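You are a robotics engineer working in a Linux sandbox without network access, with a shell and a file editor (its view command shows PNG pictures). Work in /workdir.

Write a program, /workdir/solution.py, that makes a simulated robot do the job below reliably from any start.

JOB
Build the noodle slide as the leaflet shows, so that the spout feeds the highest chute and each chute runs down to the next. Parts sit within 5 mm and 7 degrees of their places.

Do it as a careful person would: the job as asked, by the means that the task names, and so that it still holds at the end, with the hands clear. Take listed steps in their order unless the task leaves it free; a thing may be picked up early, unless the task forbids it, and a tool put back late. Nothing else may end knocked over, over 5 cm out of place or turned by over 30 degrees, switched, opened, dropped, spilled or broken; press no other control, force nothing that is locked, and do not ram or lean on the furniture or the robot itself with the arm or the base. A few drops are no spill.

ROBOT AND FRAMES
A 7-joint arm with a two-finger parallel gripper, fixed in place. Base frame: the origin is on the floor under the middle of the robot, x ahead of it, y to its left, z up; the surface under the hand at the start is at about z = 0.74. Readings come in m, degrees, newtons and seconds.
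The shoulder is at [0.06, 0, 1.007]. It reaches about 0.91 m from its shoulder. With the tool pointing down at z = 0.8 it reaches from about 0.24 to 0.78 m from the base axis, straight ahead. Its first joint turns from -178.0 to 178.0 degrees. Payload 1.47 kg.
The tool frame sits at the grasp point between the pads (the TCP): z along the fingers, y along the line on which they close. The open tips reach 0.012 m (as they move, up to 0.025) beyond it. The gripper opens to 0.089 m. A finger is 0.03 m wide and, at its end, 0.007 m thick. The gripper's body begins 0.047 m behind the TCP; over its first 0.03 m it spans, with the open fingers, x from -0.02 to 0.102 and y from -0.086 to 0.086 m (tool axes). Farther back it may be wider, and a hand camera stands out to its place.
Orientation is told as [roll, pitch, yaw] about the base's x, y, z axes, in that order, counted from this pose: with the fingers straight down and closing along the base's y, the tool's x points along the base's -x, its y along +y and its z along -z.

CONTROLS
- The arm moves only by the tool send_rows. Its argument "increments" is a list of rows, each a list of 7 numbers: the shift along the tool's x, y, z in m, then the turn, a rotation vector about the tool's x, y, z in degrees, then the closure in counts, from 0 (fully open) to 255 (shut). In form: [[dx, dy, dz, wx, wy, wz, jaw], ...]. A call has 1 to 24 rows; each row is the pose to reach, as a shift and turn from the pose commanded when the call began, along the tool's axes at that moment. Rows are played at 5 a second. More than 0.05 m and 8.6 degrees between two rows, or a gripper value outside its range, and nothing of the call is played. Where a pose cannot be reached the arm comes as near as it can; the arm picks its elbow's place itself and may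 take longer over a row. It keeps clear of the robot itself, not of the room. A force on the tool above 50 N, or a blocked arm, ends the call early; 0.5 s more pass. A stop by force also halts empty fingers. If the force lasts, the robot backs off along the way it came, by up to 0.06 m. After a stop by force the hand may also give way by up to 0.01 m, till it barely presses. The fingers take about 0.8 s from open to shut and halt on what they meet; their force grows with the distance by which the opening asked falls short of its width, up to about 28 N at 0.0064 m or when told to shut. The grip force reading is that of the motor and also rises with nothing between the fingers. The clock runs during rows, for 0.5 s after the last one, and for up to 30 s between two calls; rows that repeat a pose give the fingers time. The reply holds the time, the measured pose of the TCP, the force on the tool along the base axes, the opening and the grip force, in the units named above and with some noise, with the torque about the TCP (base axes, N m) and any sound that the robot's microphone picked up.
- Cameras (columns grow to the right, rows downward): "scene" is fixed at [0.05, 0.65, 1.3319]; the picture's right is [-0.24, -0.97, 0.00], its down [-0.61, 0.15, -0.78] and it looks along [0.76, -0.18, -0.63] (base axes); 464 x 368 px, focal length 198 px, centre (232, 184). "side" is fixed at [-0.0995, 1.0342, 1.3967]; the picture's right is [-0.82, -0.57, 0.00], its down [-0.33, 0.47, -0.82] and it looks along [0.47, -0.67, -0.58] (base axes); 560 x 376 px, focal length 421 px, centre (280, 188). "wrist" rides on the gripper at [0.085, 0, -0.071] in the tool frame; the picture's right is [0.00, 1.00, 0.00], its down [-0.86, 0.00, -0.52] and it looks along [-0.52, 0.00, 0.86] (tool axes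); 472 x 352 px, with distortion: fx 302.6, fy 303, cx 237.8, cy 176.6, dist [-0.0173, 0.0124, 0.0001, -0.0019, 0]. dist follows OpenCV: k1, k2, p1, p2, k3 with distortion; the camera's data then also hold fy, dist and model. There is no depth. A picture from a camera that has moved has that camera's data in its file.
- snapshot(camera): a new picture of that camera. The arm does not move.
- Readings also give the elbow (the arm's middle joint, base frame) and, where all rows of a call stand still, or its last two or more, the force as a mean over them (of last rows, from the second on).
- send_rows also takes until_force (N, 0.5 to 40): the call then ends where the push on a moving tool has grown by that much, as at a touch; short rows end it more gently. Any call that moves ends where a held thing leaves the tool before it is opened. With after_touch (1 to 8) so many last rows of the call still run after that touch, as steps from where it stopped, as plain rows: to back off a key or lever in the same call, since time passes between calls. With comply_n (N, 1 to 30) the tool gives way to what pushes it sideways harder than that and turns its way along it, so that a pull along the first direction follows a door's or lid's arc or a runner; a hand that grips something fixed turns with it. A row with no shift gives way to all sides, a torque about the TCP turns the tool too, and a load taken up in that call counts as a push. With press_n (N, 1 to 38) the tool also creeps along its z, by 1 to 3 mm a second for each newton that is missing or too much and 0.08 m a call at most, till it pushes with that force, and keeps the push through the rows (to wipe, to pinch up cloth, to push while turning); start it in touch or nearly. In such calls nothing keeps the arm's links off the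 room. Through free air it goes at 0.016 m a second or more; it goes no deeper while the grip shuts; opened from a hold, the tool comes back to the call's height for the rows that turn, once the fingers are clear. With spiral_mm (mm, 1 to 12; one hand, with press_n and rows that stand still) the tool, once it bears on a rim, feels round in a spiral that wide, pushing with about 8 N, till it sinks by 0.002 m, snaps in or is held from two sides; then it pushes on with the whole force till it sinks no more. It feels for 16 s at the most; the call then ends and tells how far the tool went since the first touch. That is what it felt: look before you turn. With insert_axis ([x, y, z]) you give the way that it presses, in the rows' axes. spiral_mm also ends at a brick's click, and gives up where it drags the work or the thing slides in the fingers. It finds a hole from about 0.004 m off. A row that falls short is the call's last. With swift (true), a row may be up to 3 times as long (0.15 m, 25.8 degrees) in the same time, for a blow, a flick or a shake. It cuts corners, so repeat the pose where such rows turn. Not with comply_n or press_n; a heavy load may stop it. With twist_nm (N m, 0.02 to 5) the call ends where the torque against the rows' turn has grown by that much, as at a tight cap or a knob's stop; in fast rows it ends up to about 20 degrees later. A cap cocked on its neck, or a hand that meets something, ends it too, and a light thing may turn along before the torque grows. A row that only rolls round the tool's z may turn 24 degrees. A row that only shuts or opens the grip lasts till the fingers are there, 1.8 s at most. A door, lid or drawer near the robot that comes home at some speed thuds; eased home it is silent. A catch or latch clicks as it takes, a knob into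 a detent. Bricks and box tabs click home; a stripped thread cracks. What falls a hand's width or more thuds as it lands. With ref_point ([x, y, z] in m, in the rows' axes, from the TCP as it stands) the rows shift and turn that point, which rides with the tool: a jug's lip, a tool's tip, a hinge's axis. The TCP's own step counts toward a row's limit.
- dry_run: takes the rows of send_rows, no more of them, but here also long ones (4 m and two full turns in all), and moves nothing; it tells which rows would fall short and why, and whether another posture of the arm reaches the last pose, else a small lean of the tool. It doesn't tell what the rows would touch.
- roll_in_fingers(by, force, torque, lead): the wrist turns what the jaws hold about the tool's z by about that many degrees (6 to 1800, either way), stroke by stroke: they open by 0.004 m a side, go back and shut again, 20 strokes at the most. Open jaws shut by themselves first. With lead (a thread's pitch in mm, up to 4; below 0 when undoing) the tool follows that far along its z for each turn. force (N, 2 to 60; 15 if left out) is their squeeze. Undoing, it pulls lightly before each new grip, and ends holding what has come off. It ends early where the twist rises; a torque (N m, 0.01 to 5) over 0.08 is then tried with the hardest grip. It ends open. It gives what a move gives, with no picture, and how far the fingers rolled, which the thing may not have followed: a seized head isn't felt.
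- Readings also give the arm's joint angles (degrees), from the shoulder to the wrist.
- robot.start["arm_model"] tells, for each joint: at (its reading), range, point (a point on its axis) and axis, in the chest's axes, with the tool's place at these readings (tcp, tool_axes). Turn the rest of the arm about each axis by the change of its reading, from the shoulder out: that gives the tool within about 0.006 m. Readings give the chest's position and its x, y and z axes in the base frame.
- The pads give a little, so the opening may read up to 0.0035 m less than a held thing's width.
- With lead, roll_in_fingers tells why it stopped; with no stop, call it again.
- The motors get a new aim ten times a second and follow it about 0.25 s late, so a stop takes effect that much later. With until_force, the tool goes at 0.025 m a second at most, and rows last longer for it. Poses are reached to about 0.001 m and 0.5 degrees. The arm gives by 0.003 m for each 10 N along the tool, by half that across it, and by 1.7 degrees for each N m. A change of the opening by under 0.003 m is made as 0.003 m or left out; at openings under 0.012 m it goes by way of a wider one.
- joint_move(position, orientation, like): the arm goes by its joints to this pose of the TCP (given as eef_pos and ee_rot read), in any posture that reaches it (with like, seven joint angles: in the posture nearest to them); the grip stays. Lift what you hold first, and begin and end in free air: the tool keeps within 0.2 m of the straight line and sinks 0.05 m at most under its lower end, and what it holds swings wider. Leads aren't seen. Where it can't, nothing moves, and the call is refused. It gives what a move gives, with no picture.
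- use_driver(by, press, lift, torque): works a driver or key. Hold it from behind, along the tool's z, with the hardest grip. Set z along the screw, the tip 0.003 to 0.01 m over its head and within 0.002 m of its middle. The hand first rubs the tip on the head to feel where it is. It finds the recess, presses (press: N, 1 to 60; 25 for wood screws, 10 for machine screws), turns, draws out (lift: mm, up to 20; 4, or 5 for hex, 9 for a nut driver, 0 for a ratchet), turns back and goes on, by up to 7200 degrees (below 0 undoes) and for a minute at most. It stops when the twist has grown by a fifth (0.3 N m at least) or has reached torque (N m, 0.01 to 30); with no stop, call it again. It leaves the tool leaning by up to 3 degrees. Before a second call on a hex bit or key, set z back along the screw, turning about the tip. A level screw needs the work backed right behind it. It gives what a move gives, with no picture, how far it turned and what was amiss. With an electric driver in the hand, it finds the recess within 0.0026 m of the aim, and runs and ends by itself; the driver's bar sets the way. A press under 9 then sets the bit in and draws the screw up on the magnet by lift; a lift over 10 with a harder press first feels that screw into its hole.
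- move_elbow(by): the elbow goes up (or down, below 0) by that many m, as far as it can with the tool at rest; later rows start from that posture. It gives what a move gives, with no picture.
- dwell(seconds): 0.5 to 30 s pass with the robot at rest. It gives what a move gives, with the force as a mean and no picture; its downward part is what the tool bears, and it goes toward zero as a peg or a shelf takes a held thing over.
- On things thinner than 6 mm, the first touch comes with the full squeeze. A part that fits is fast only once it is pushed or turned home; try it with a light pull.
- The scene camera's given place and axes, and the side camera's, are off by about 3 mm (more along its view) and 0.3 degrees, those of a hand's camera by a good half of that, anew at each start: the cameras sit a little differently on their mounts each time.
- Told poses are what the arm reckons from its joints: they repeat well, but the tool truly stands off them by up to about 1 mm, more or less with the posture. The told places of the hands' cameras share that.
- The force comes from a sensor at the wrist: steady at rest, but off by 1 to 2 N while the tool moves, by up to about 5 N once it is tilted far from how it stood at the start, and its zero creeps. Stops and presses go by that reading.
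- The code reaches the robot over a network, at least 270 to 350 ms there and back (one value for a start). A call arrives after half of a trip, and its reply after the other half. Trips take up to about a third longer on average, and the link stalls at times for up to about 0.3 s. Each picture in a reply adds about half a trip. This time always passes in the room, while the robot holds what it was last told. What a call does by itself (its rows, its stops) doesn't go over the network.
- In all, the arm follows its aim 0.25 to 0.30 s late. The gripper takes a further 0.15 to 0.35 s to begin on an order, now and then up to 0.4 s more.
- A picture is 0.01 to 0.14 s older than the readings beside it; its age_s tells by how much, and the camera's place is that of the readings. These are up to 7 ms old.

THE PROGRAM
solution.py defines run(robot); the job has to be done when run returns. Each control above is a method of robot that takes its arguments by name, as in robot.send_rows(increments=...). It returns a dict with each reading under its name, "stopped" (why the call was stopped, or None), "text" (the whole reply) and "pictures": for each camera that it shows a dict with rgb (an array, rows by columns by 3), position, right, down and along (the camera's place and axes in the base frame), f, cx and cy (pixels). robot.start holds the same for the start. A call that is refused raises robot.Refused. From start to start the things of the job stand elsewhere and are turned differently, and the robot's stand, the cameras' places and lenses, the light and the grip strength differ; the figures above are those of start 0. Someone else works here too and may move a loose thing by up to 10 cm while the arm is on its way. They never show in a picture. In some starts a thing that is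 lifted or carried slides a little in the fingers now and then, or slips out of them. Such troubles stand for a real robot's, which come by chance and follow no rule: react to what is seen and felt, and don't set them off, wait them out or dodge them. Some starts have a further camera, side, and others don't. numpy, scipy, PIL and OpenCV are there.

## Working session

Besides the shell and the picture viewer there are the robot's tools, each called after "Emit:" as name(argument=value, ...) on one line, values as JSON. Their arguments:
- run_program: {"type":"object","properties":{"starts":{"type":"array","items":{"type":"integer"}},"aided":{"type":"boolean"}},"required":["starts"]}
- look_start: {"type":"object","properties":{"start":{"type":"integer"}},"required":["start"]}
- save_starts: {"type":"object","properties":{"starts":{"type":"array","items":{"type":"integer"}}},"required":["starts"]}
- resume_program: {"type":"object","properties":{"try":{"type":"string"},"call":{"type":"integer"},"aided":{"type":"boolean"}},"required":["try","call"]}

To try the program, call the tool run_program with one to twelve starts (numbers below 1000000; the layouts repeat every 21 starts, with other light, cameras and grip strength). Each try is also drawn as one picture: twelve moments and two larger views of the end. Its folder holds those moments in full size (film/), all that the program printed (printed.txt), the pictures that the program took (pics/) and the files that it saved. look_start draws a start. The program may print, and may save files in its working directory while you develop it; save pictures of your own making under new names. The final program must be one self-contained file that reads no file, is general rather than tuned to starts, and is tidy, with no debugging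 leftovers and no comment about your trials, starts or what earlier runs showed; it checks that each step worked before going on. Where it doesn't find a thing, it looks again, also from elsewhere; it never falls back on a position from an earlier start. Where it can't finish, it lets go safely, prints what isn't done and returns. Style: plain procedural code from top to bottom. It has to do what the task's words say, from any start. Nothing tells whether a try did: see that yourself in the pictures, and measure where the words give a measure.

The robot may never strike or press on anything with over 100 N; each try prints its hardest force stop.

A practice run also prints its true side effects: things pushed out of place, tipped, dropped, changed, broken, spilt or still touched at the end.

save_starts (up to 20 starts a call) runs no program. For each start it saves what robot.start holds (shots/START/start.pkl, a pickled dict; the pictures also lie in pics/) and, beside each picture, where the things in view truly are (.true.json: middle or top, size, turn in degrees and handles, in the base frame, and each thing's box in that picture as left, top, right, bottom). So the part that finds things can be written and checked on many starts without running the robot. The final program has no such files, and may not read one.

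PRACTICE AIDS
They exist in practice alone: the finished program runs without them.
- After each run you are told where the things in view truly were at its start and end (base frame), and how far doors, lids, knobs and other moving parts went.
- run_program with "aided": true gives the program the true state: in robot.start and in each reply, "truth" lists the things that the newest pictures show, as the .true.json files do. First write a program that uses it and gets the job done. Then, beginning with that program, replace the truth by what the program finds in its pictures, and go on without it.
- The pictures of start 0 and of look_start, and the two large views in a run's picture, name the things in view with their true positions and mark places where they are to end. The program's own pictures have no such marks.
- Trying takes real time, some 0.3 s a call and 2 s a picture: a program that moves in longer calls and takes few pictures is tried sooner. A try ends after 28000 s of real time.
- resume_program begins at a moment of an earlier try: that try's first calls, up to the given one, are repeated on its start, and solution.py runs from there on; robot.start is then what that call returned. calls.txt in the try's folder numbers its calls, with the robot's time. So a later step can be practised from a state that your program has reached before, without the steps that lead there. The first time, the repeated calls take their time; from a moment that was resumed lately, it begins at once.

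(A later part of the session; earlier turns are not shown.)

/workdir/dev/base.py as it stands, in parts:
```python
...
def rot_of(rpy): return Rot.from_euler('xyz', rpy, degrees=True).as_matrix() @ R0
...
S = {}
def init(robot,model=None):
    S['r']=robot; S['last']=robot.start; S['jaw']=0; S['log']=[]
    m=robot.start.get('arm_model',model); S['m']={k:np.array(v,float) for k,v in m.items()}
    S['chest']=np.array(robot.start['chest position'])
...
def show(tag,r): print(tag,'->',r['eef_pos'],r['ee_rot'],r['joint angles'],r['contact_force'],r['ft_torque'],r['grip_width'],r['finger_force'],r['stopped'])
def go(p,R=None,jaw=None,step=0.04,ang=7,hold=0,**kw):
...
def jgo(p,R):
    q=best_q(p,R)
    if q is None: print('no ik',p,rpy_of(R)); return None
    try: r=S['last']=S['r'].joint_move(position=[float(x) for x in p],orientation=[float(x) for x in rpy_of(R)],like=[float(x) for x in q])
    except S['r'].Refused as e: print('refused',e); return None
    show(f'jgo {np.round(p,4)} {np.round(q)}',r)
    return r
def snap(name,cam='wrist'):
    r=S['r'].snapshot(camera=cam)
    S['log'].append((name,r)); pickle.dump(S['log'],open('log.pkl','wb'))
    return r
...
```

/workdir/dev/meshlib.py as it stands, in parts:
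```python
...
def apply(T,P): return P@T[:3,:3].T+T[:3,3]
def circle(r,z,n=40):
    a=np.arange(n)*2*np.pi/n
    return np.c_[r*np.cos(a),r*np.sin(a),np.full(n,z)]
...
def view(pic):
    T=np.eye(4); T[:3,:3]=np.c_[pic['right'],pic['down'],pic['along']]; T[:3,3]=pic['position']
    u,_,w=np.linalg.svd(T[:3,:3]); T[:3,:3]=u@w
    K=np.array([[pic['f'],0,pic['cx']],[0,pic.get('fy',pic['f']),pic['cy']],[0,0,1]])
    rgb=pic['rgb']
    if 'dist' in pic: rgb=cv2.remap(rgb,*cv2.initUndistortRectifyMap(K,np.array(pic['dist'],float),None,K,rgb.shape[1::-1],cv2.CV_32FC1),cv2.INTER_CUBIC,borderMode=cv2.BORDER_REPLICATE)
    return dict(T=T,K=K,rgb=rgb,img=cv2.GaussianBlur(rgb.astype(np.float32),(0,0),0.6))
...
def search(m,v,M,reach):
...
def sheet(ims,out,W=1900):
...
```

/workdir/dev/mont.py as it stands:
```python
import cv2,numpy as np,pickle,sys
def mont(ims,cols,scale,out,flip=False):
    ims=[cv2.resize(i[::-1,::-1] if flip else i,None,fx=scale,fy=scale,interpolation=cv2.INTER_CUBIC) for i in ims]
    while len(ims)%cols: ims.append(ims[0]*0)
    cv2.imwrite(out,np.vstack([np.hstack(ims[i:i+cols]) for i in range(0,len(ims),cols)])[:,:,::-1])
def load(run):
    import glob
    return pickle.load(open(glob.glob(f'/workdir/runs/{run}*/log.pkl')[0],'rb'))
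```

View /workdir/v/b.png

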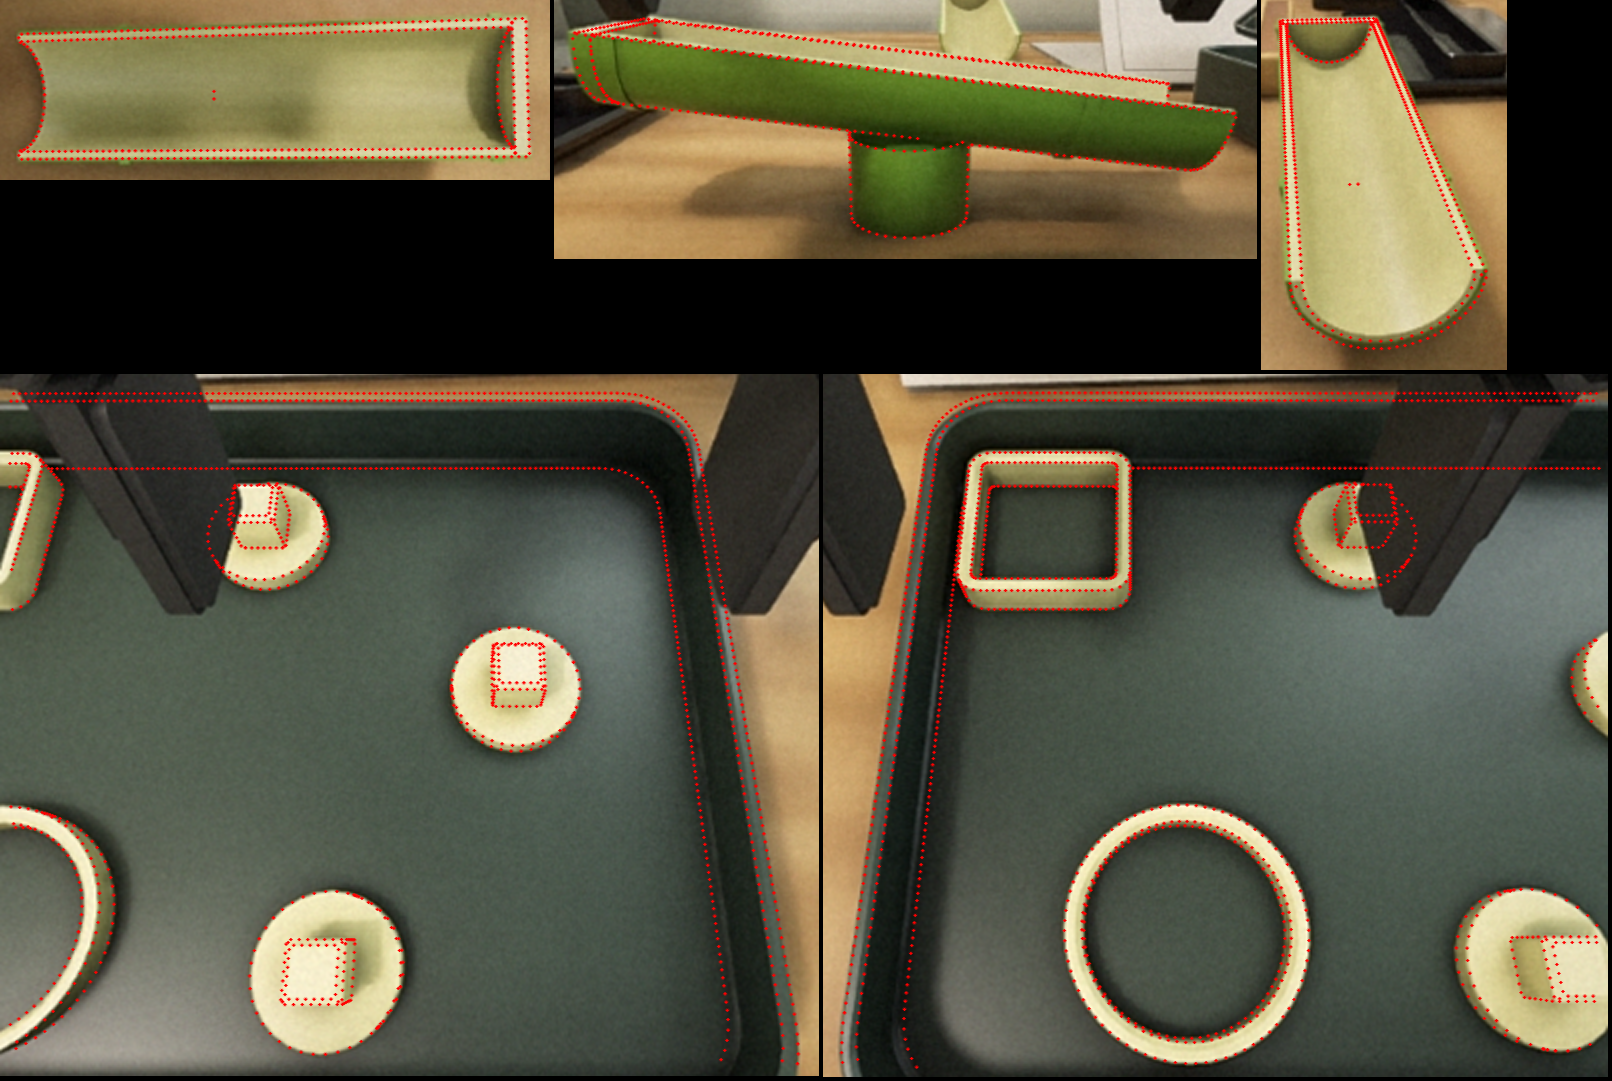

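```bash
cd /workdir
cat > dev/ex3.py <<'EOF'
def run(robot):
    init(robot)
    go([0.14,0.35,1.1])
    D=rot_of([0,0,-100])
    jgo([0.26,0.68,0.9],D)
    for j in (0,60,110,150,175,200,215,255):
        go([0.26,0.68,0.775],D,jaw=j,hold=6); snap(f'j{j}')
        go([0.26,0.68,0.745],D,until_force=2,step=0.002)
        r=S['last']=robot.dwell(seconds=0.5); show('dwell',r)
    print(r['text'])
    go([0.26,0.68,0.9],D,jaw=0)
    Ra=np.array([[0,0,-1],[-1,0,0],[0,1,0]]).T
    Rb=np.array([[1,0,0],[0,0,-1],[0,1,0]]).T
    jgo([0.24,0.53,1.08],Ra)
    for j in (0,130,255):
        go(None,jaw=j,hold=6); snap(f'a{j}','scene')
    jgo([0.24,0.53,1.08],Rb); snap('b','scene')
    print(robot.dry_run(increments=[[0,0,0.1,0,0,0,0],[0,0,0.6,0,0,0,0]]))
EOF
cat dev/base.py dev/ex3.py > solution.py
```

```text
(no output)
```

Emit:
run_program(starts=[8], aided=true)

```text
start 8: the program ran to its end; ended at 76 s after 44 calls; force stops 0; side effects: none; picture: runs/008_start8/film.png
truly, at the start (base frame, m): short post middle [0.27, 0.395, 0.772], turned 90.0 degrees; bamboo chute middle [0.414, 0.53, 0.766], turned 161.0 degrees; medium post middle [0.31, 0.078, 0.794], turned -179.0 degrees; bamboo chute middle [0.286, 0.532, 0.766], turned 86.0 degrees; tall post middle [0.49, 0.038, 0.815], turned -123.0 degrees; bamboo chute middle [0.41, 0.651, 0.766], turned 7.0 degrees; noodle strainer middle [0.29, 0.152, 0.764], turned 3.0 degrees; water pump middle [0.249, 0.277, 0.767], turned 7.0 degrees; riser pipe middle [0.431, 0.101, 0.823], turned -75.0 degrees; spout head middle [0.208, 0.11, 0.756], turned -97.0 degrees; slide basin middle [0.445, 0.325, 0.755], turned -90.0 degrees
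truly, at the end (base frame, m): short post middle [0.27, 0.395, 0.772], turned 90.0 degrees; bamboo chute middle [0.414, 0.53, 0.766], turned 161.0 degrees; medium post middle [0.31, 0.078, 0.794], turned -179.0 degrees; bamboo chute middle [0.286, 0.532, 0.766], turned 86.0 degrees; tall post middle [0.49, 0.038, 0.815], turned -123.0 degrees; bamboo chute middle [0.41, 0.651, 0.766], turned 7.0 degrees; noodle strainer middle [0.29, 0.152, 0.764], turned 3.0 degrees; water pump middle [0.249, 0.277, 0.767], turned 7.0 degrees; riser pipe middle [0.431, 0.101, 0.823], turned -75.0 degrees; spout head middle [0.208, 0.11, 0.756], turned -97.0 degrees; plain divider middle [0.254, 0.792, 0.759], turned -90.0 degrees; short divider middle [0.29, 0.792, 0.759], turned -90.0 degrees; long divider middle [0.326, 0.792, 0.759], turned -90.0 degrees; divider stand middle [0.29, 0.792, 0.746], turned -90.0 degrees; slide basin middle [0.445, 0.325, 0.755], turned -90.0 degrees; chopstick case middle [0.39, 0.792, 0.751], turned -90.0 degrees
 no clear posture reaches the last pose from here)', 'would fall short': 'row 2 (row 2: the arm is stretched; short by 0.249 m and 0.0 degrees; no clear posture reaches the last pose from here)', 'truth': [{'name': 'short post', 'centre': [0.27, 0.395, 0.772], 'size': [0.032, 0.032, 0.064], 'yaw': 90.0, 'tilt': 0, 'foot_top_z': [0.74, 0.804]}, {'name': 'bamboo chute', 'centre': [0.414, 0.53, 0.766], 'size': [0.151, 0.04, 0.051], 'yaw': 161.0, 'tilt': 0, 'foot_top_z': [0.74, 0.791]}, {'name': 'medium post', 'centre': [0.31, 0.078, 0.794], 'size': [0.032, 0.032, 0.107], 'yaw': -179.0, 'tilt': 0, 'foot_top_z': [0.74, 0.847]}, {'name': 'bamboo chute', 'centre': [0.286, 0.532, 0.766], 'size': [0.151, 0.04, 0.051], 'yaw': 86.0, 'tilt': 0, 'foot_top_z':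 [0.74, 0.791]}, {'name': 'tall post', 'centre': [0.49, 0.038, 0.815], 'size': [0.032, 0.032, 0.15], 'yaw': -123.0, 'tilt': 0, 'foot_top_z': [0.74, 0.89]}, {'name': 'bamboo chute', 'centre': [0.41, 0.651, 0.766], 'size': [0.151, 0.04, 0.051], 'yaw': 7.0, 'tilt': 0, 'foot_top_z': [0.74, 0.791]}, {'name': 'noodle strainer', 'centre': [0.29, 0.152, 0.764], 'size': [0.052, 0.052, 0.048], 'yaw': 3.0, 'tilt': 0, 'foot_top_z': [0.74, 0.788]}, {'name': 'water pump', 'centre': [0.249, 0.277, 0.767], 'size': [0.044, 0.044, 0.054], 'yaw': 7.0, 'tilt': 0, 'foot_top_z': [0.74, 0.794]}, {'name': 'riser pipe', 'centre': [0.431, 0.101, 0.823], 'size': [0.032, 0.032, 0.166], 'yaw': -75.0, 'tilt': 0, 'foot_top_z': [0.74, 0.906]}, {'name': 'spout head', 'centre': [0.208, 0.11, 0.756], 'size': [0.068, 0.032, 0.032], 'yaw': -97.0, 'tilt': 0, 'foot_top_z': [0.74, 0.772]}, {'name': 'plain divider', 'centre': [0.254, 0.792, 0.759], 'size': [0.108, 0.004, 0.028], 'yaw': -90.0, 'tilt': 0, 'foot_top_z': [0.745, 0.773]}, {'name': 'short divider', 'centre': [0.29, 0.792, 0.759], 'size': [0.108, 0.004, 0.028], 'yaw': -90.0, 'tilt': 0, 'foot_top_z': [0.745, 0.773]}, {'name': 'long divider', 'centre': [0.326, 0.792, 0.759], 'size': [0.176, 0.004, 0.028], 'yaw': -90.0, 'tilt': 0, 'foot_top_z': [0.745, 0.773]}, {'name': 'divider stand', 'centre': [0.29, 0.792, 0.746], 'size': [0.08, 0.092, 0.013], 'yaw': -90.0, 'tilt': 0, 'foot_top_z': [0.74, 0.753]}, {'name': 'slide basin', 'centre': [0.445, 0.325, 0.755], 'size': [0.276, 0.204, 0.03], 'yaw': -90.0, 'tilt': 0, 'foot_top_z': [0.74, 0.77]}, {'name': 'chopstick case', 'centre': [0.39, 0.792, 0.751], 'size': [0.16, 0.024, 0.022], 'yaw': -90.0, 'tilt': 0, 'foot_top_z': [0.74, 0.762]}], 'pictures': {}}
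```

```bash
cd /workdir; grep -E "^(dwell|go \[0.26 +0.68 +0.745|jgo|no|ref)" runs/008_start8/printed.txt | sed -E 's/\] \[[-0-9., ]{35,}\]/]/' | cut -c1-200; tail -1 runs/008_start8/printed.txt | cut -c1-300; python3 -c "
import sys; sys.path.insert(0,'dev')
from mont import *; from meshlib import *
L=dict(load('008'))
ims=[]
for n in ['a0','a130','a255','b']:
    v=view(L[n]['pictures']['scene']); im=cv2.resize(v['rgb'],None,fx=2,fy=2,interpolation=cv2.INTER_CUBIC)
    R=np.array([[0,0,-1],[-1,0,0],[0,1,0]]).T if n!='b' else np.array([[1,0,0],[0,0,-1],[0,1,0]]).T
    for a in np.arange(-.1,.121,.02):
        for z in np.arange(-.24,.03,.02):
            p=np.array([.24,.53,1.08])+R@([0,a,z] if n!='b' else [a,0,z]); u=pix(v,apply(np.linalg.inv(v['T']),p))*2
            cv2.circle(im,tuple(u.astype(int)),2 if abs(a)+abs(z)>1e-6 else 4,(255,0,0) if abs(a)>1e-6 else (0,0,255),-1)
    ims.append(im[80:620,230:700])
g=lambda n:cv2.resize(L[n]['pictures']['wrist']['rgb'],None,fx=1,fy=1)[150:]
sheet(ims+[g(n) for n in ['j0','j110','j175','j255']],'v/a.png')
"
```

```text
no ik [0.26, 0.68, 0.9] [   0.    0. -100.]
go [0.26  0.68  0.745] -> [0.2595, 0.6795, 0.7525] [0.1, 0.1, -100.1] [-0.1, 0.0, 0.6] [0.0, -0.02, 0.01] 0.0887 0.1 stopped in row 14: the force on the tool changed by as much as was asked; the comma
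dwell -> [0.2594, 0.6795, 0.7525] [0.1, 0.1, -100.1] [-0.1, -0.3, 0.4] [0.01, -0.02, 0.01] 0.0887 0.0 None
go [0.26  0.68  0.745] -> [0.2609, 0.6799, 0.7595] [-0.1, -0.2, -99.9] [-0.2, -0.1, 0.3] [0.01, -0.07, 0.01] 0.0679 0.2 stopped in row 9: the force on the tool changed by as much as was asked; the com
dwell -> [0.2607, 0.68, 0.7596] [-0.1, -0.2, -99.9] [-0.4, -0.1, 0.1] [0.02, -0.06, 0.01] 0.0679 0.1 None
go [0.26  0.68  0.745] -> [0.2594, 0.6803, 0.7631] [0.3, -0.1, -99.9] [-0.1, -0.3, 0.8] [0.01, 0.02, 0.01] 0.0508 0.2 stopped in row 9: the force on the tool changed by as much as was asked; the comma
dwell -> [0.2594, 0.6804, 0.7631] [0.3, -0.1, -99.9] [-0.2, -0.1, 0.4] [0.0, 0.0, 0.01] 0.0508 0.2 None
go [0.26  0.68  0.745] -> [0.2602, 0.6796, 0.7647] [-0.3, 0.1, -99.9] [0.0, -0.2, 0.3] [-0.02, 0.01, 0.0] 0.0369 0.0 stopped in row 8: the force on the tool changed by as much as was asked; the comman
dwell -> [0.2603, 0.6797, 0.7647] [-0.4, 0.2, -99.9] [0.1, -0.2, 0.1] [0.01, 0.01, 0.01] 0.0369 0.1 None
go [0.26  0.68  0.745] -> [0.2601, 0.6805, 0.7655] [0.3, -0.1, -99.9] [-0.2, -0.4, 0.8] [0.01, -0.01, 0.0] 0.0279 0.1 stopped in row 7: the force on the tool changed by as much as was asked; the comma
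dwell -> [0.2601, 0.6806, 0.7656] [0.3, -0.1, -99.9] [-0.1, -0.1, 0.2] [0.01, -0.01, 0.01] 0.0279 0.1 None
go [0.26  0.68  0.745] -> [0.26, 0.6797, 0.7656] [-0.2, 0.1, -100.3] [0.0, -0.2, 0.3] [-0.02, -0.03, 0.01] 0.0192 0.0 stopped in row 7: the force on the tool changed by as much as was asked; the comma
dwell -> [0.2599, 0.6799, 0.7656] [-0.2, 0.1, -100.3] [-0.2, -0.1, 0.1] [0.0, -0.03, 0.0] 0.0189 0.0 None
go [0.26  0.68  0.745] -> [0.2597, 0.6799, 0.7654] [0.0, -0.4, -99.8] [-0.1, 0.1, 0.5] [-0.02, -0.01, 0.02] 0.0139 0.1 stopped in row 7: the force on the tool changed by as much as was asked; the comm
dwell -> [0.2597, 0.6799, 0.7654] [0.0, -0.4, -99.8] [0.0, 0.1, 0.2] [-0.02, 0.0, 0.01] 0.0139 0.1 None
go [0.26  0.68  0.745] -> [0.2598, 0.6799, 0.7646] [0.3, 0.3, -100.3] [-0.3, -0.3, 1.1] [-0.04, -0.01, 0.01] 0.0 22.5 stopped in row 8: the force on the tool changed by as much as was asked; the comma
dwell -> [0.2599, 0.68, 0.7647] [-0.2, 0.2, -99.8] [-0.1, 0.2, 0.1] [-0.02, -0.02, 0.0] 0.0 22.4 None
jgo [0.24 0.53 1.08] [ 63.  -9.   0. 139. 141.  47.  29.] -> [0.2403, 0.5298, 1.0795] [114.6, -90.0, -24.8] [0.0, 0.2, 0.1] [0.01, -0.01, -0.01] 0.0887 0.0 None
jgo [0.24 0.53 1.08] [ 63.  -9.   0. 139. 141.  47. -61.] -> [0.24, 0.5301, 1.0798] [-90.1, -0.2, 179.9] [0.1, 0.5, 0.2] [0.0, -0.01, 0.0] 0.0 22.6 None
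{'stopped': None, 'text': 'would fall short: row 2 (row 2: the arm is stretched; short by 0.249 m and 0.0 degrees; no clear posture reaches the last pose from here)', 'would fall short': 'row 2 (row 2: the arm is stretched; short by 0.249 m and 0.0 degrees; no clear posture reaches the last pose fro
```

View /workdir/v/a.png

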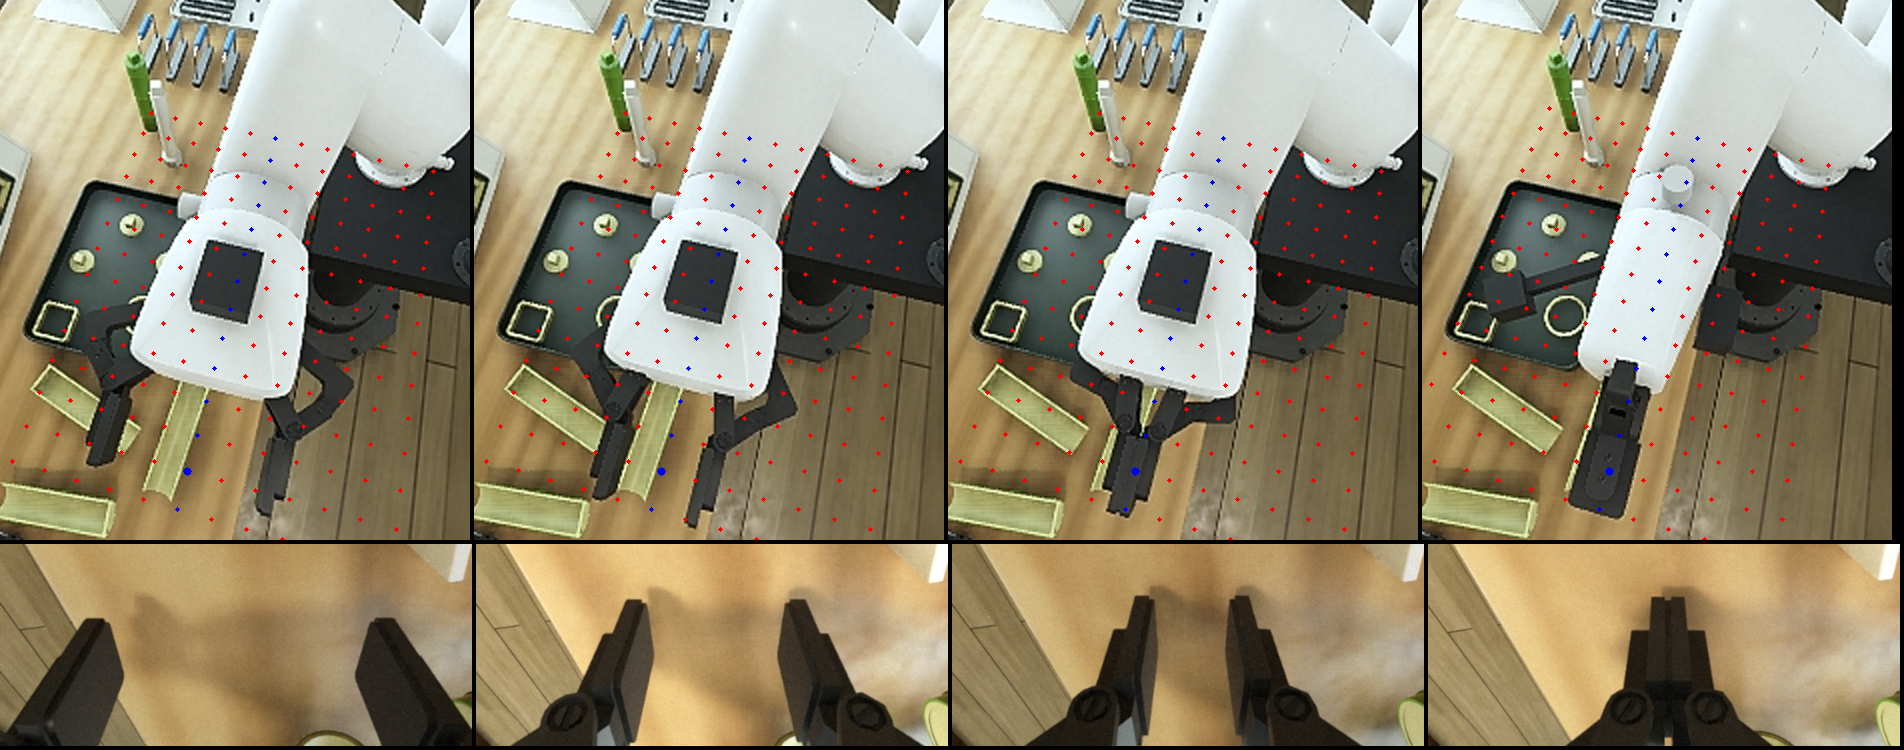

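```bash
cd /workdir
cat > dev/ex4.py <<'EOF'
def truth(name,near=None):
    T=[t for t in S['r'].snapshot(camera='scene')['truth'] if t['name']==name]
    return T[0] if near is None else min(T,key=lambda t:np.hypot(t['centre'][0]-near[0],t['centre'][1]-near[1]))
def J(w): return int(255*(1-w/0.0887))
def run(robot):
    init(robot)
    go([0.14,0.35,1.1])
    B=lambda x,y,z:np.array([0.445+y/1000,0.325-x/1000,0.74+z/1000])
    jobs=[('noodle strainer',None,.052,.040,B(-60,-59.5,7.7),0,360,.008,(0.001,0)),('water pump',None,.044,.042,B(-101,63,7.7),0,90,.012,(0,0)),
      ('short post',None,.030,.052,B(30,-69.4,13.3),0,90,.015,(0,0)),('medium post',None,.030,.095,B(80,8.2,13.3),0,90,.015,(0.001,0)),('tall post',None,.030,.138,B(0,63,13.3),0,90,.015,(0.0,0.002)),
      ('bamboo chute',(.286,.532),.040,.050,B(30,-69.4,63.3),90,360,.015,(0,0)),('bamboo chute',(.414,.53),.040,.050,B(80,8.2,106.3),180,360,.015,(0,0)),
      ('riser pipe',None,.022,.154,B(-101,63,47.7),0,90,.015,(0,0)),('spout head',None,.032,.032,B(-101,63,199.7),-90,360,.015,(0,0))]
    for name,near,w,gz,goal,gyaw,sym,depth,off in jobs:
        t=truth(name,near); print('=====',t)
        c=np.array(t['centre']); yaw=t['yaw']
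        if 'spout' in name: c[:2]-=0.018*np.array([np.cos(np.radians(yaw)),np.sin(np.radians(yaw))])
        g=dict(noodle=180,water=187,short=180,medium=181,tall=147,riser=195,spout=-97).get(name.split()[0],yaw if yaw>100 else yaw+180)
        pg=dict(noodle=180,water=90,short=180,medium=180,tall=270,riser=90,spout=270).get(name.split()[0],gyaw+g-yaw)
        R=rot_of([0,0,g]); c[2]=0.74+gz
        go(None,jaw=J(w+0.02),hold=3)
        jgo([c[0],c[1],1.0],R); go(c+[0,0,.03],R); go(c,R,step=.01,hold=1); go(c,R,hold=1); go(None,jaw=255,hold=5); snap(name+'0')
        go([c[0],c[1],1.0 if 'post' not in name else 1.06],R)
        R=rot_of([0,0,pg]); p=goal+[off[0],off[1],gz]
        jgo([p[0],p[1],max(1.0,p[2]+.05)],R); go(p+[0,0,depth+.004],R,hold=1); go(p+[0,0,depth+.004],R,hold=1); r=snap(name+'1')
        print([(t['centre'],t['yaw'],t['tilt']) for t in r['truth'] if t['name']==name])
        for k in range(12):
            r=S['last']=robot.send_rows(increments=[[0,0,.002,0,0,0,255]]*3)
            print(round((r['eef_pos'][2]-p[2])*1000,1),np.round((np.array(r['eef_pos'])-p)[:2]*1000,1),r['contact_force'],r['ft_torque'],[l for l in r['text'].split('\n') if 'sound' in l or 'heard' in l])
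            if r['contact_force'][2]>12: break
        snap(name+'2')
        S['jaw']=J(w+0.016); S['last']=robot.send_rows(increments=[[0,0,0,0,0,0,S['jaw']]]*5)
        go([p[0],p[1],max(1.0,p[2]+.06)],R)
        print('END',[(t['centre'],t['yaw'],t['tilt'],t['foot_top_z']) for t in snap(name+'3')['truth'] if t['name']==name])
EOF
cat dev/base.py dev/ex4.py > solution.py
```

```text
(no output)
```

Emit:
run_program(starts=[8], aided=true)

```text
start 8: the program ran to its end; ended at 394 s after 250 calls; force stops 0; side effects: none; picture: runs/009_start8/film.png
truly, at the start (base frame, m): short post middle [0.27, 0.395, 0.772], turned 90.0 degrees; bamboo chute middle [0.414, 0.53, 0.766], turned 161.0 degrees; medium post middle [0.31, 0.078, 0.794], turned -179.0 degrees; bamboo chute middle [0.286, 0.532, 0.766], turned 86.0 degrees; tall post middle [0.49, 0.038, 0.815], turned -123.0 degrees; bamboo chute middle [0.41, 0.651, 0.766], turned 7.0 degrees; noodle strainer middle [0.29, 0.152, 0.764], turned 3.0 degrees; water pump middle [0.249, 0.277, 0.767], turned 7.0 degrees; riser pipe middle [0.431, 0.101, 0.823], turned -75.0 degrees; spout head middle [0.208, 0.11, 0.756], turned -97.0 degrees; slide basin middle [0.445, 0.325, 0.755], turned -90.0 degrees
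truly, at the end (base frame, m): short post middle [0.376, 0.295, 0.785], turned 90.0 degrees; bamboo chute middle [0.456, 0.246, 0.872], turned -180.0 degrees; medium post middle [0.454, 0.245, 0.806], turned -180.0 degrees; bamboo chute middle [0.376, 0.294, 0.829], turned 90.0 degrees; tall post middle [0.509, 0.325, 0.828], turned 0.0 degrees; bamboo chute middle [0.41, 0.651, 0.766], turned 7.0 degrees; noodle strainer middle [0.263, 0.09, 0.764], turned 180.0 degrees; water pump middle [0.508, 0.427, 0.774], turned -90.0 degrees; riser pipe middle [0.508, 0.416, 0.81], turned 174.0 degrees; spout head middle [0.611, 0.309, 0.752], turned -119.0 degrees; slide basin middle [0.444, 0.325, 0.755], turned -90.0 degrees; leaflet middle [0.738, 0.37, 0.873], turned -81.0 degrees
284, 0.9997] [0.0, 0.3, -96.9] [40.7, -60.0, -0.3, 155.0, -0.1, 84.7, -42.5] [-0.4, 0.5, -0.3] [-0.08, -0.06, 0.01] 0.0524 0.1 None
go [0.2102 0.1279 0.802 ] -> [0.2096, 0.1262, 0.8017] [-0.1, -0.3, -97.1] [85.4, -69.8, -65.7, 176.9, -64.6, 71.4, -0.6] [-0.1, 0.4, -0.2] [-0.07, -0.03, 0.03] 0.0524 0.0 None
go [0.2102 0.1279 0.772 ] -> [0.2101, 0.1273, 0.7719] [0.0, -0.1, -97.1] [87.9, -62.4, -75.4, 177.3, -74.0, 63.3, 2.1] [-0.2, 0.5, -0.2] [-0.08, -0.03, 0.01] 0.0524 0.1 None
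go [0.2102 0.1279 0.772 ] -> [0.2109, 0.1286, 0.7718] [0.0, -0.1, -97.1] [88.8, -63.0, -75.9, 176.9, -74.5, 63.9, 2.6] [-0.3, 0.4, -0.3] [-0.07, -0.03, 0.01] 0.0524 0.1 None
go [0.2109 0.1286 0.7718] -> [0.2108, 0.1286, 0.7718] [0.0, -0.1, -97.1] [88.8, -63.0, -75.9, 177.0, -74.4, 63.9, 2.6] [-0.1, 0.4, -0.2] [-0.07, -0.02, 0.02] 0.0319 27.1 None
go [0.2102 0.1279 1.    ] -> [0.2093, 0.1274, 1.0006] [0.0, 0.2, -97.0] [95.6, -74.9, -30.5, 152.2, -29.8, 98.8, -1.3] [-0.5, 0.5, -0.6] [-0.08, -0.08, 0.01] 0.0319 27.4 None
jgo [0.508  0.426  1.0217] [ 43.  30.   1.  67.  -1.  83. -46.] -> [0.507, 0.4258, 1.0223] [0.0, -0.1, -90.2] [42.7, 30.1, 1.4, 67.0, -0.7, 83.0, -45.8] [-0.4, 0.7, -0.5] [-0.11, -0.05, 0.01] 0.0319 28.5 None
go [0.508  0.426  0.9907] -> [0.5081, 0.4262, 0.9899] [-0.1, -0.1, -89.7] [42.4, 30.0, 1.7, 72.5, -0.9, 77.7, -46.2] [-0.6, 0.4, -0.5] [-0.06, -0.09, 0.01] 0.0319 28.3 None
go [0.508  0.426  0.9907] -> [0.5084, 0.4263, 0.9912] [0.0, -0.1, -90.2] [42.4, 30.0, 1.6, 72.3, -0.9, 77.9, -45.8] [-0.4, 0.5, -0.5] [-0.08, -0.05, 0.01] 0.0319 27.7 None
[([0.508, 0.408, 0.975], -91.0, 0)]
17.5 [0.3 0.3] [-0.5, 0.5, -0.6] [-0.07, -0.06, 0.02] []
15.4 [0.4 0.2] [-0.4, 0.3, -0.5] [-0.04, -0.06, 0.01] []
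13.3 [0.2 0.3] [-0.4, 0.5, -0.4] [-0.08, -0.06, 0.01] []
11.2 [0.4 0.3] [-0.3, 0.6, -0.4] [-0.09, -0.05, 0.01] []
9.3 [0.4 0.3] [-0.3, 0.6, -0.5] [-0.09, -0.04, 0.01] []
7.1 [0.3 0.2] [-0.4, 0.5, -0.4] [-0.08, -0.07, 0.02] []
5.3 [0.5 0.4] [-0.5, 0.5, -0.4] [-0.08, -0.08, 0.01] []
3.3 [0.4 0.3] [-0.3, 0.5, -0.3] [-0.08, -0.04, 0.02] []
1.1 [0.2 0.2] [-0.3, 0.5, -0.2] [-0.07, -0.04, 0.01] []
-1.1 [0.2 0.3] [-0.4, 0.6, -0.4] [-0.09, -0.07, 0.02] []
-2.8 [0.3 0.5] [-0.3, 0.6, -0.3] [-0.09, -0.04, 0.02] []
-4.7 [0.3 0.3] [-0.3, 0.4, -0.4] [-0.06, -0.05, 0.01] []
go [0.508  0.426  1.0317] -> [0.5078, 0.4254, 1.0316] [0.2, 0.4, -90.2] [42.0, 29.9, 2.3, 65.9, -1.0, 83.8, -45.8] [0.0, 0.3, 0.1] [-0.06, 0.01, 0.01] 0.0477 0.0 None
END [([0.611, 0.309, 0.752], -119.0, 95, [0.726, 0.777])]
```

```bash
cd /workdir; python3 - <<'EOF'
import re
L=open('runs/009_start8/printed.txt').read().split('\n')
prev=None
for l in L:
    if l.startswith('====='):
        print(l[:90]); ws=[]
    elif l.startswith(('go','jgo')):
        m=re.search(r'\] (0\.\d+) ([\d.]+) ',l); ws.append(m.group(1))
    elif l.startswith('END'): print(l,ws)
    elif re.match(r'-?\d',l):
        f=[float(x) for x in re.findall(r'-?\d+\.?\d*',l)]
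        if abs(f[5])>0.9 or abs(f[3])>1.2 or abs(f[4])>1.2 or not l.endswith('[]'): print('   ',l)
    else: print(l)
EOF
```

```text
Traceback (most recent call last):
  File "<stdin>", line 8, in <module>
NameError: name 'ws' is not defined
```

View /workdir/runs/009_start8/film.png

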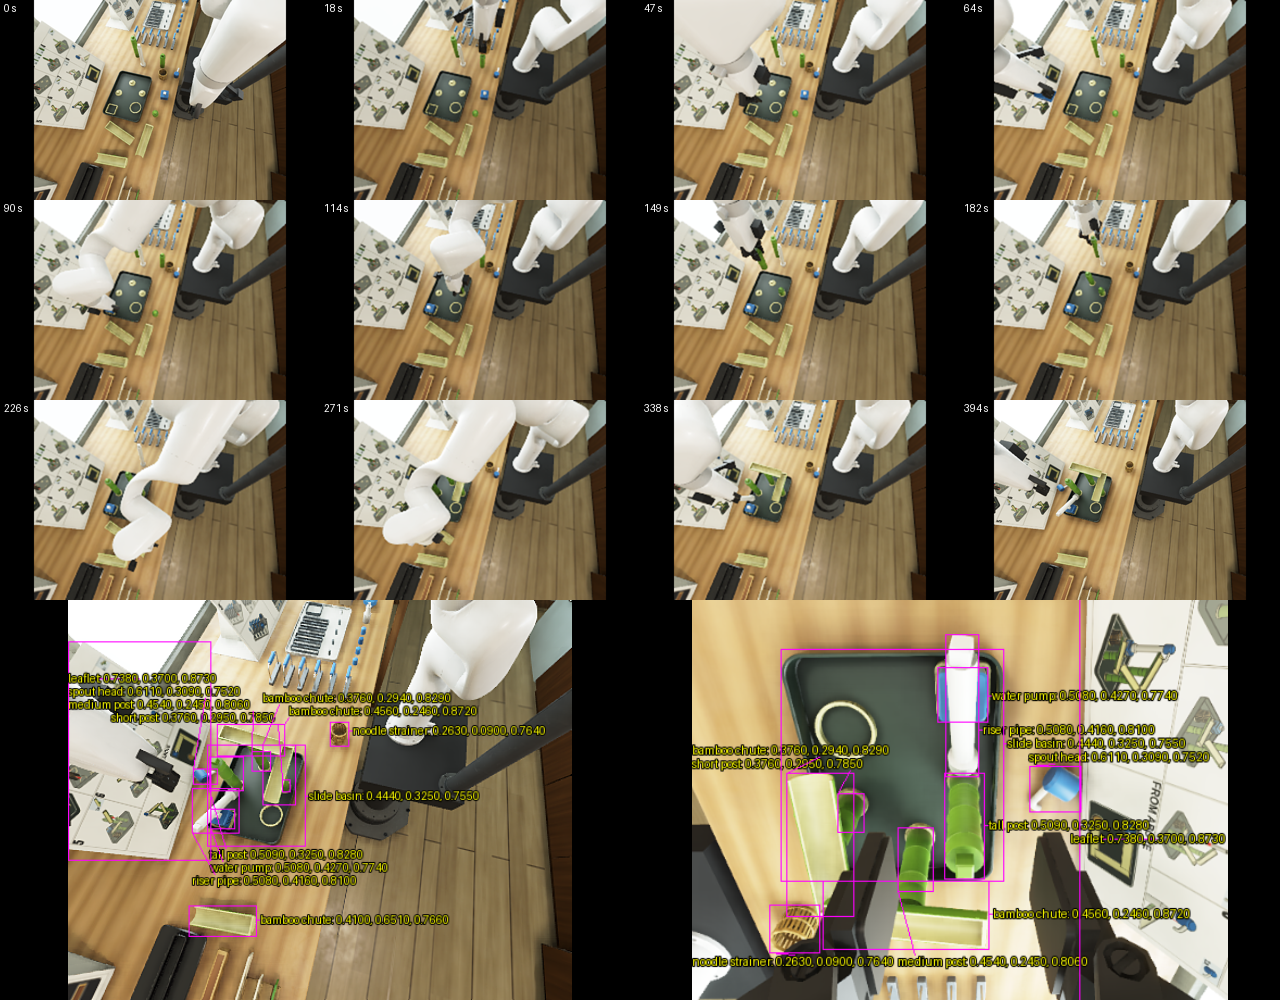

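```bash
cd /workdir; python3 - <<'EOF'
import re
L=open('runs/009_start8/printed.txt').read().split('\n')
ws=[]
for l in L:
    if l.startswith('====='):
        print(l[:70]); ws=[]
    elif l.startswith(('go','jgo')):
        m=re.search(r'\] (0\.\d+) ([\d.]+) ',l); ws.append(round(float(m.group(1))*1000,1))
    elif l.startswith('END'): print(l,ws[4:])
    elif re.match(r'-?\d',l):
        f=[float(x) for x in re.findall(r'-?\d+\.?\d*',l)]
        if abs(f[5])>0.9 or abs(f[3])>1.2 or abs(f[4])>1.2 or not l.endswith('[]'): print('   ',l)
    else: print(l)
import sys; sys.path.insert(0,'dev')
from mont import *
L=load('009')
mont([r['pictures']['wrist']['rgb'] for n,r in L if n[-1] in '01' and n.split()[0] in ('noodle','water','tall','riser','spout') or n=='bamboo chute1'],4,1,'v/a.png',True)
EOF
```

```text
===== {'name': 'noodle strainer', 'centre': [0.29, 0.152, 0.764], 'siz
[([0.263, 0.09, 0.764], 180.0, 0)]
END [([0.263, 0.09, 0.764], 180.0, 0, [0.74, 0.788])] [71.9, 52.4, 52.4, 19.5, 0.0, 0.0, 68.8]
===== {'name': 'water pump', 'centre': [0.249, 0.277, 0.767], 'size': 
[([0.507, 0.426, 0.791], -90.0, 0)]
    14.1 [-0.4 -0.1] [-0.2, 0.1, -1.1] [-0.02, -0.04, 0.01] []
    12.5 [-0.1 -0.1] [-0.2, 0.2, -1.1] [-0.04, -0.03, 0.01] []
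    10.3 [-0.3 -0.2] [-0.2, 0.2, -1.2] [-0.03, -0.03, 0.01] []
    6.4 [ 0.4 -0.5] [1.9, 0.2, -1.0] [-0.04, -0.14, 0.06] []
    2.3 [ 0.6 -0.1] [0.0, 0.2, -1.0] [-0.03, -0.07, 0.02] []
    0.9 [ 0.4 -0.1] [0.2, 0.2, -1.1] [-0.04, 0.0, 0.01] []
    -0.1 [0.3 0.3] [0.7, 0.3, 1.7] [-0.02, -0.11, 0.01] []
    -0.1 [0.3 0.4] [-1.1, -1.3, 6.0] [-0.05, -0.09, -0.01] []
    -0.1 [0.3 0.5] [-0.7, -1.5, 8.3] [-0.1, -0.04, 0.0] []
    -0.1 [0.4 0.6] [-1.7, -2.6, 11.4] [-0.15, 0.03, 0.01] []
END [([0.508, 0.427, 0.774], -90.0, 0, [0.747, 0.801])] [63.9, 44.0, 44.0, 44.0, 44.0, 44.0, 60.5]
===== {'name': 'short post', 'centre': [0.27, 0.395, 0.772], 'size': [
[([0.376, 0.295, 0.805], 80.0, 0)]
    12.4 [ 0.5 -0. ] [0.9, 0.8, 1.3] [-0.05, -0.11, 0.02] []
    12.3 [ 0.4 -0. ] [1.2, 0.4, 4.0] [-0.08, -0.11, 0.04] []
    12.3 [0.5 0.1] [0.0, -1.0, 8.1] [-0.13, -0.05, 0.05] []
    12.2 [0.6 0.2] [-1.6, -2.5, 12.5] [-0.2, 0.04, 0.08] []
END [([0.376, 0.295, 0.785], 90.0, 0, [0.753, 0.817])] [50.5, 31.3, 31.3, 30.7, 30.7, 30.7, 46.5]
===== {'name': 'medium post', 'centre': [0.312, 0.076, 0.794], 'size':
[([0.453, 0.245, 0.826], -172.0, 0)]
    11.2 [ 0.  -0.3] [1.3, 0.3, 1.5] [-0.03, -0.18, 0.0] []
    11.1 [-0.1 -0.4] [1.4, 0.1, 3.5] [-0.03, -0.22, -0.01] []
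    11.0 [ 0.  -0.4] [0.4, -0.5, 7.4] [-0.09, -0.11, -0.04] []
    10.9 [ 0.3 -0.2] [-0.5, -1.1, 11.2] [-0.16, 0.03, -0.06] []
    10.9 [0.7 0.1] [-1.5, -1.5, 14.6] [-0.2, 0.11, -0.08] []
END [([0.454, 0.245, 0.806], -178.0, 0, [0.753, 0.86])] [50.5, 31.3, 31.3, 31.3, 30.7, 30.7, 46.5]
===== {'name': 'tall post', 'centre': [0.49, 0.038, 0.815], 'size': [0
[([0.508, 0.328, 0.847], -6.0, 0)]
    11.5 [1.1 0.2] [-0.2, -0.7, 1.3] [-0.22, -0.06, 0.02] []
    11.1 [1.2 0.2] [0.1, -0.5, 2.8] [-0.19, -0.05, 0.03] []
    11.0 [1.  0.3] [-0.1, -0.5, 5.7] [-0.23, -0.03, 0.05] []
    10.8 [1.2 1.1] [-0.6, -0.5, 8.6] [-0.23, 0.03, 0.07] []
    10.8 [1.4 1.6] [-1.2, -0.3, 11.3] [-0.2, 0.12, 0.08] []
    10.7 [1.7 2.5] [-1.5, 0.0, 13.7] [-0.14, 0.15, 0.09] []
END [([0.509, 0.325, 0.828], 0.0, 0, [0.753, 0.903])] [50.5, 31.3, 31.3, 30.7, 30.7, 30.7, 46.5]
===== {'name': 'bamboo chute', 'centre': [0.286, 0.532, 0.766], 'size'
[([0.414, 0.53, 0.766], 161.0, 0), ([0.376, 0.294, 0.848], 90.0, 0), ([0.41, 0.651, 0.766], 7.0, 0)]
    0.2 [0.6 0.3] [-0.8, -0.1, 4.1] [-0.14, 0.02, 0.02] []
    0.1 [0.8 0.5] [-2.1, -1.4, 8.1] [-0.21, 0.08, 0.01] []
END [([0.414, 0.53, 0.766], 161.0, 0, [0.74, 0.791]), ([0.376, 0.294, 0.829], 90.0, 0, [0.803, 0.854]), ([0.41, 0.651, 0.766], 7.0, 0, [0.74, 0.791])] [60.8, 39.7, 39.7, 39.7, 39.7, 39.7, 56.1]
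===== {'name': 'bamboo chute', 'centre': [0.414, 0.53, 0.766], 'size':
[([0.454, 0.244, 0.892], 179.0, 5), ([0.376, 0.294, 0.829], 90.0, 0), ([0.41, 0.651, 0.766], 7.0, 0)]
    3.6 [0.8 0.5] [0.0, 1.1, 1.9] [-0.03, -0.04, 0.01] []
    2.8 [1.1 0.8] [-0.2, 1.3, 2.8] [-0.01, -0.06, 0.02] []
    1.3 [1.2 1.1] [0.3, 2.0, 4.3] [0.04, -0.02, 0.02] []
    0.5 [1.1 1.2] [0.1, 2.6, 5.3] [0.12, -0.08, 0.02] []
    0.1 [1.3 2. ] [0.2, 2.8, 7.2] [0.15, -0.02, 0.02] []
END [([0.455, 0.245, 0.872], 180.0, 0, [0.846, 0.897]), ([0.376, 0.294, 0.829], 90.0, 0, [0.803, 0.854]), ([0.41, 0.651, 0.766], 7.0, 0, [0.74, 0.791])] [60.1, 39.7, 39.7, 39.7, 39.7, 39.7, 56.1]
===== {'name': 'riser pipe', 'centre': [0.431, 0.101, 0.823], 'size': 
[([0.508, 0.406, 0.893], 171.0, 21)]
END [([0.508, 0.416, 0.81], 174.0, 52, [0.744, 0.876])] [41.8, 22.0, 22.0, 21.7, 21.7, 21.7, 38.4]
===== {'name': 'spout head', 'centre': [0.208, 0.11, 0.756], 'size': [
[([0.508, 0.408, 0.975], -91.0, 0)]
END [([0.611, 0.309, 0.752], -119.0, 95, [0.726, 0.777])] [52.4, 31.9, 31.9, 31.9, 31.9, 31.9, 47.7]
```

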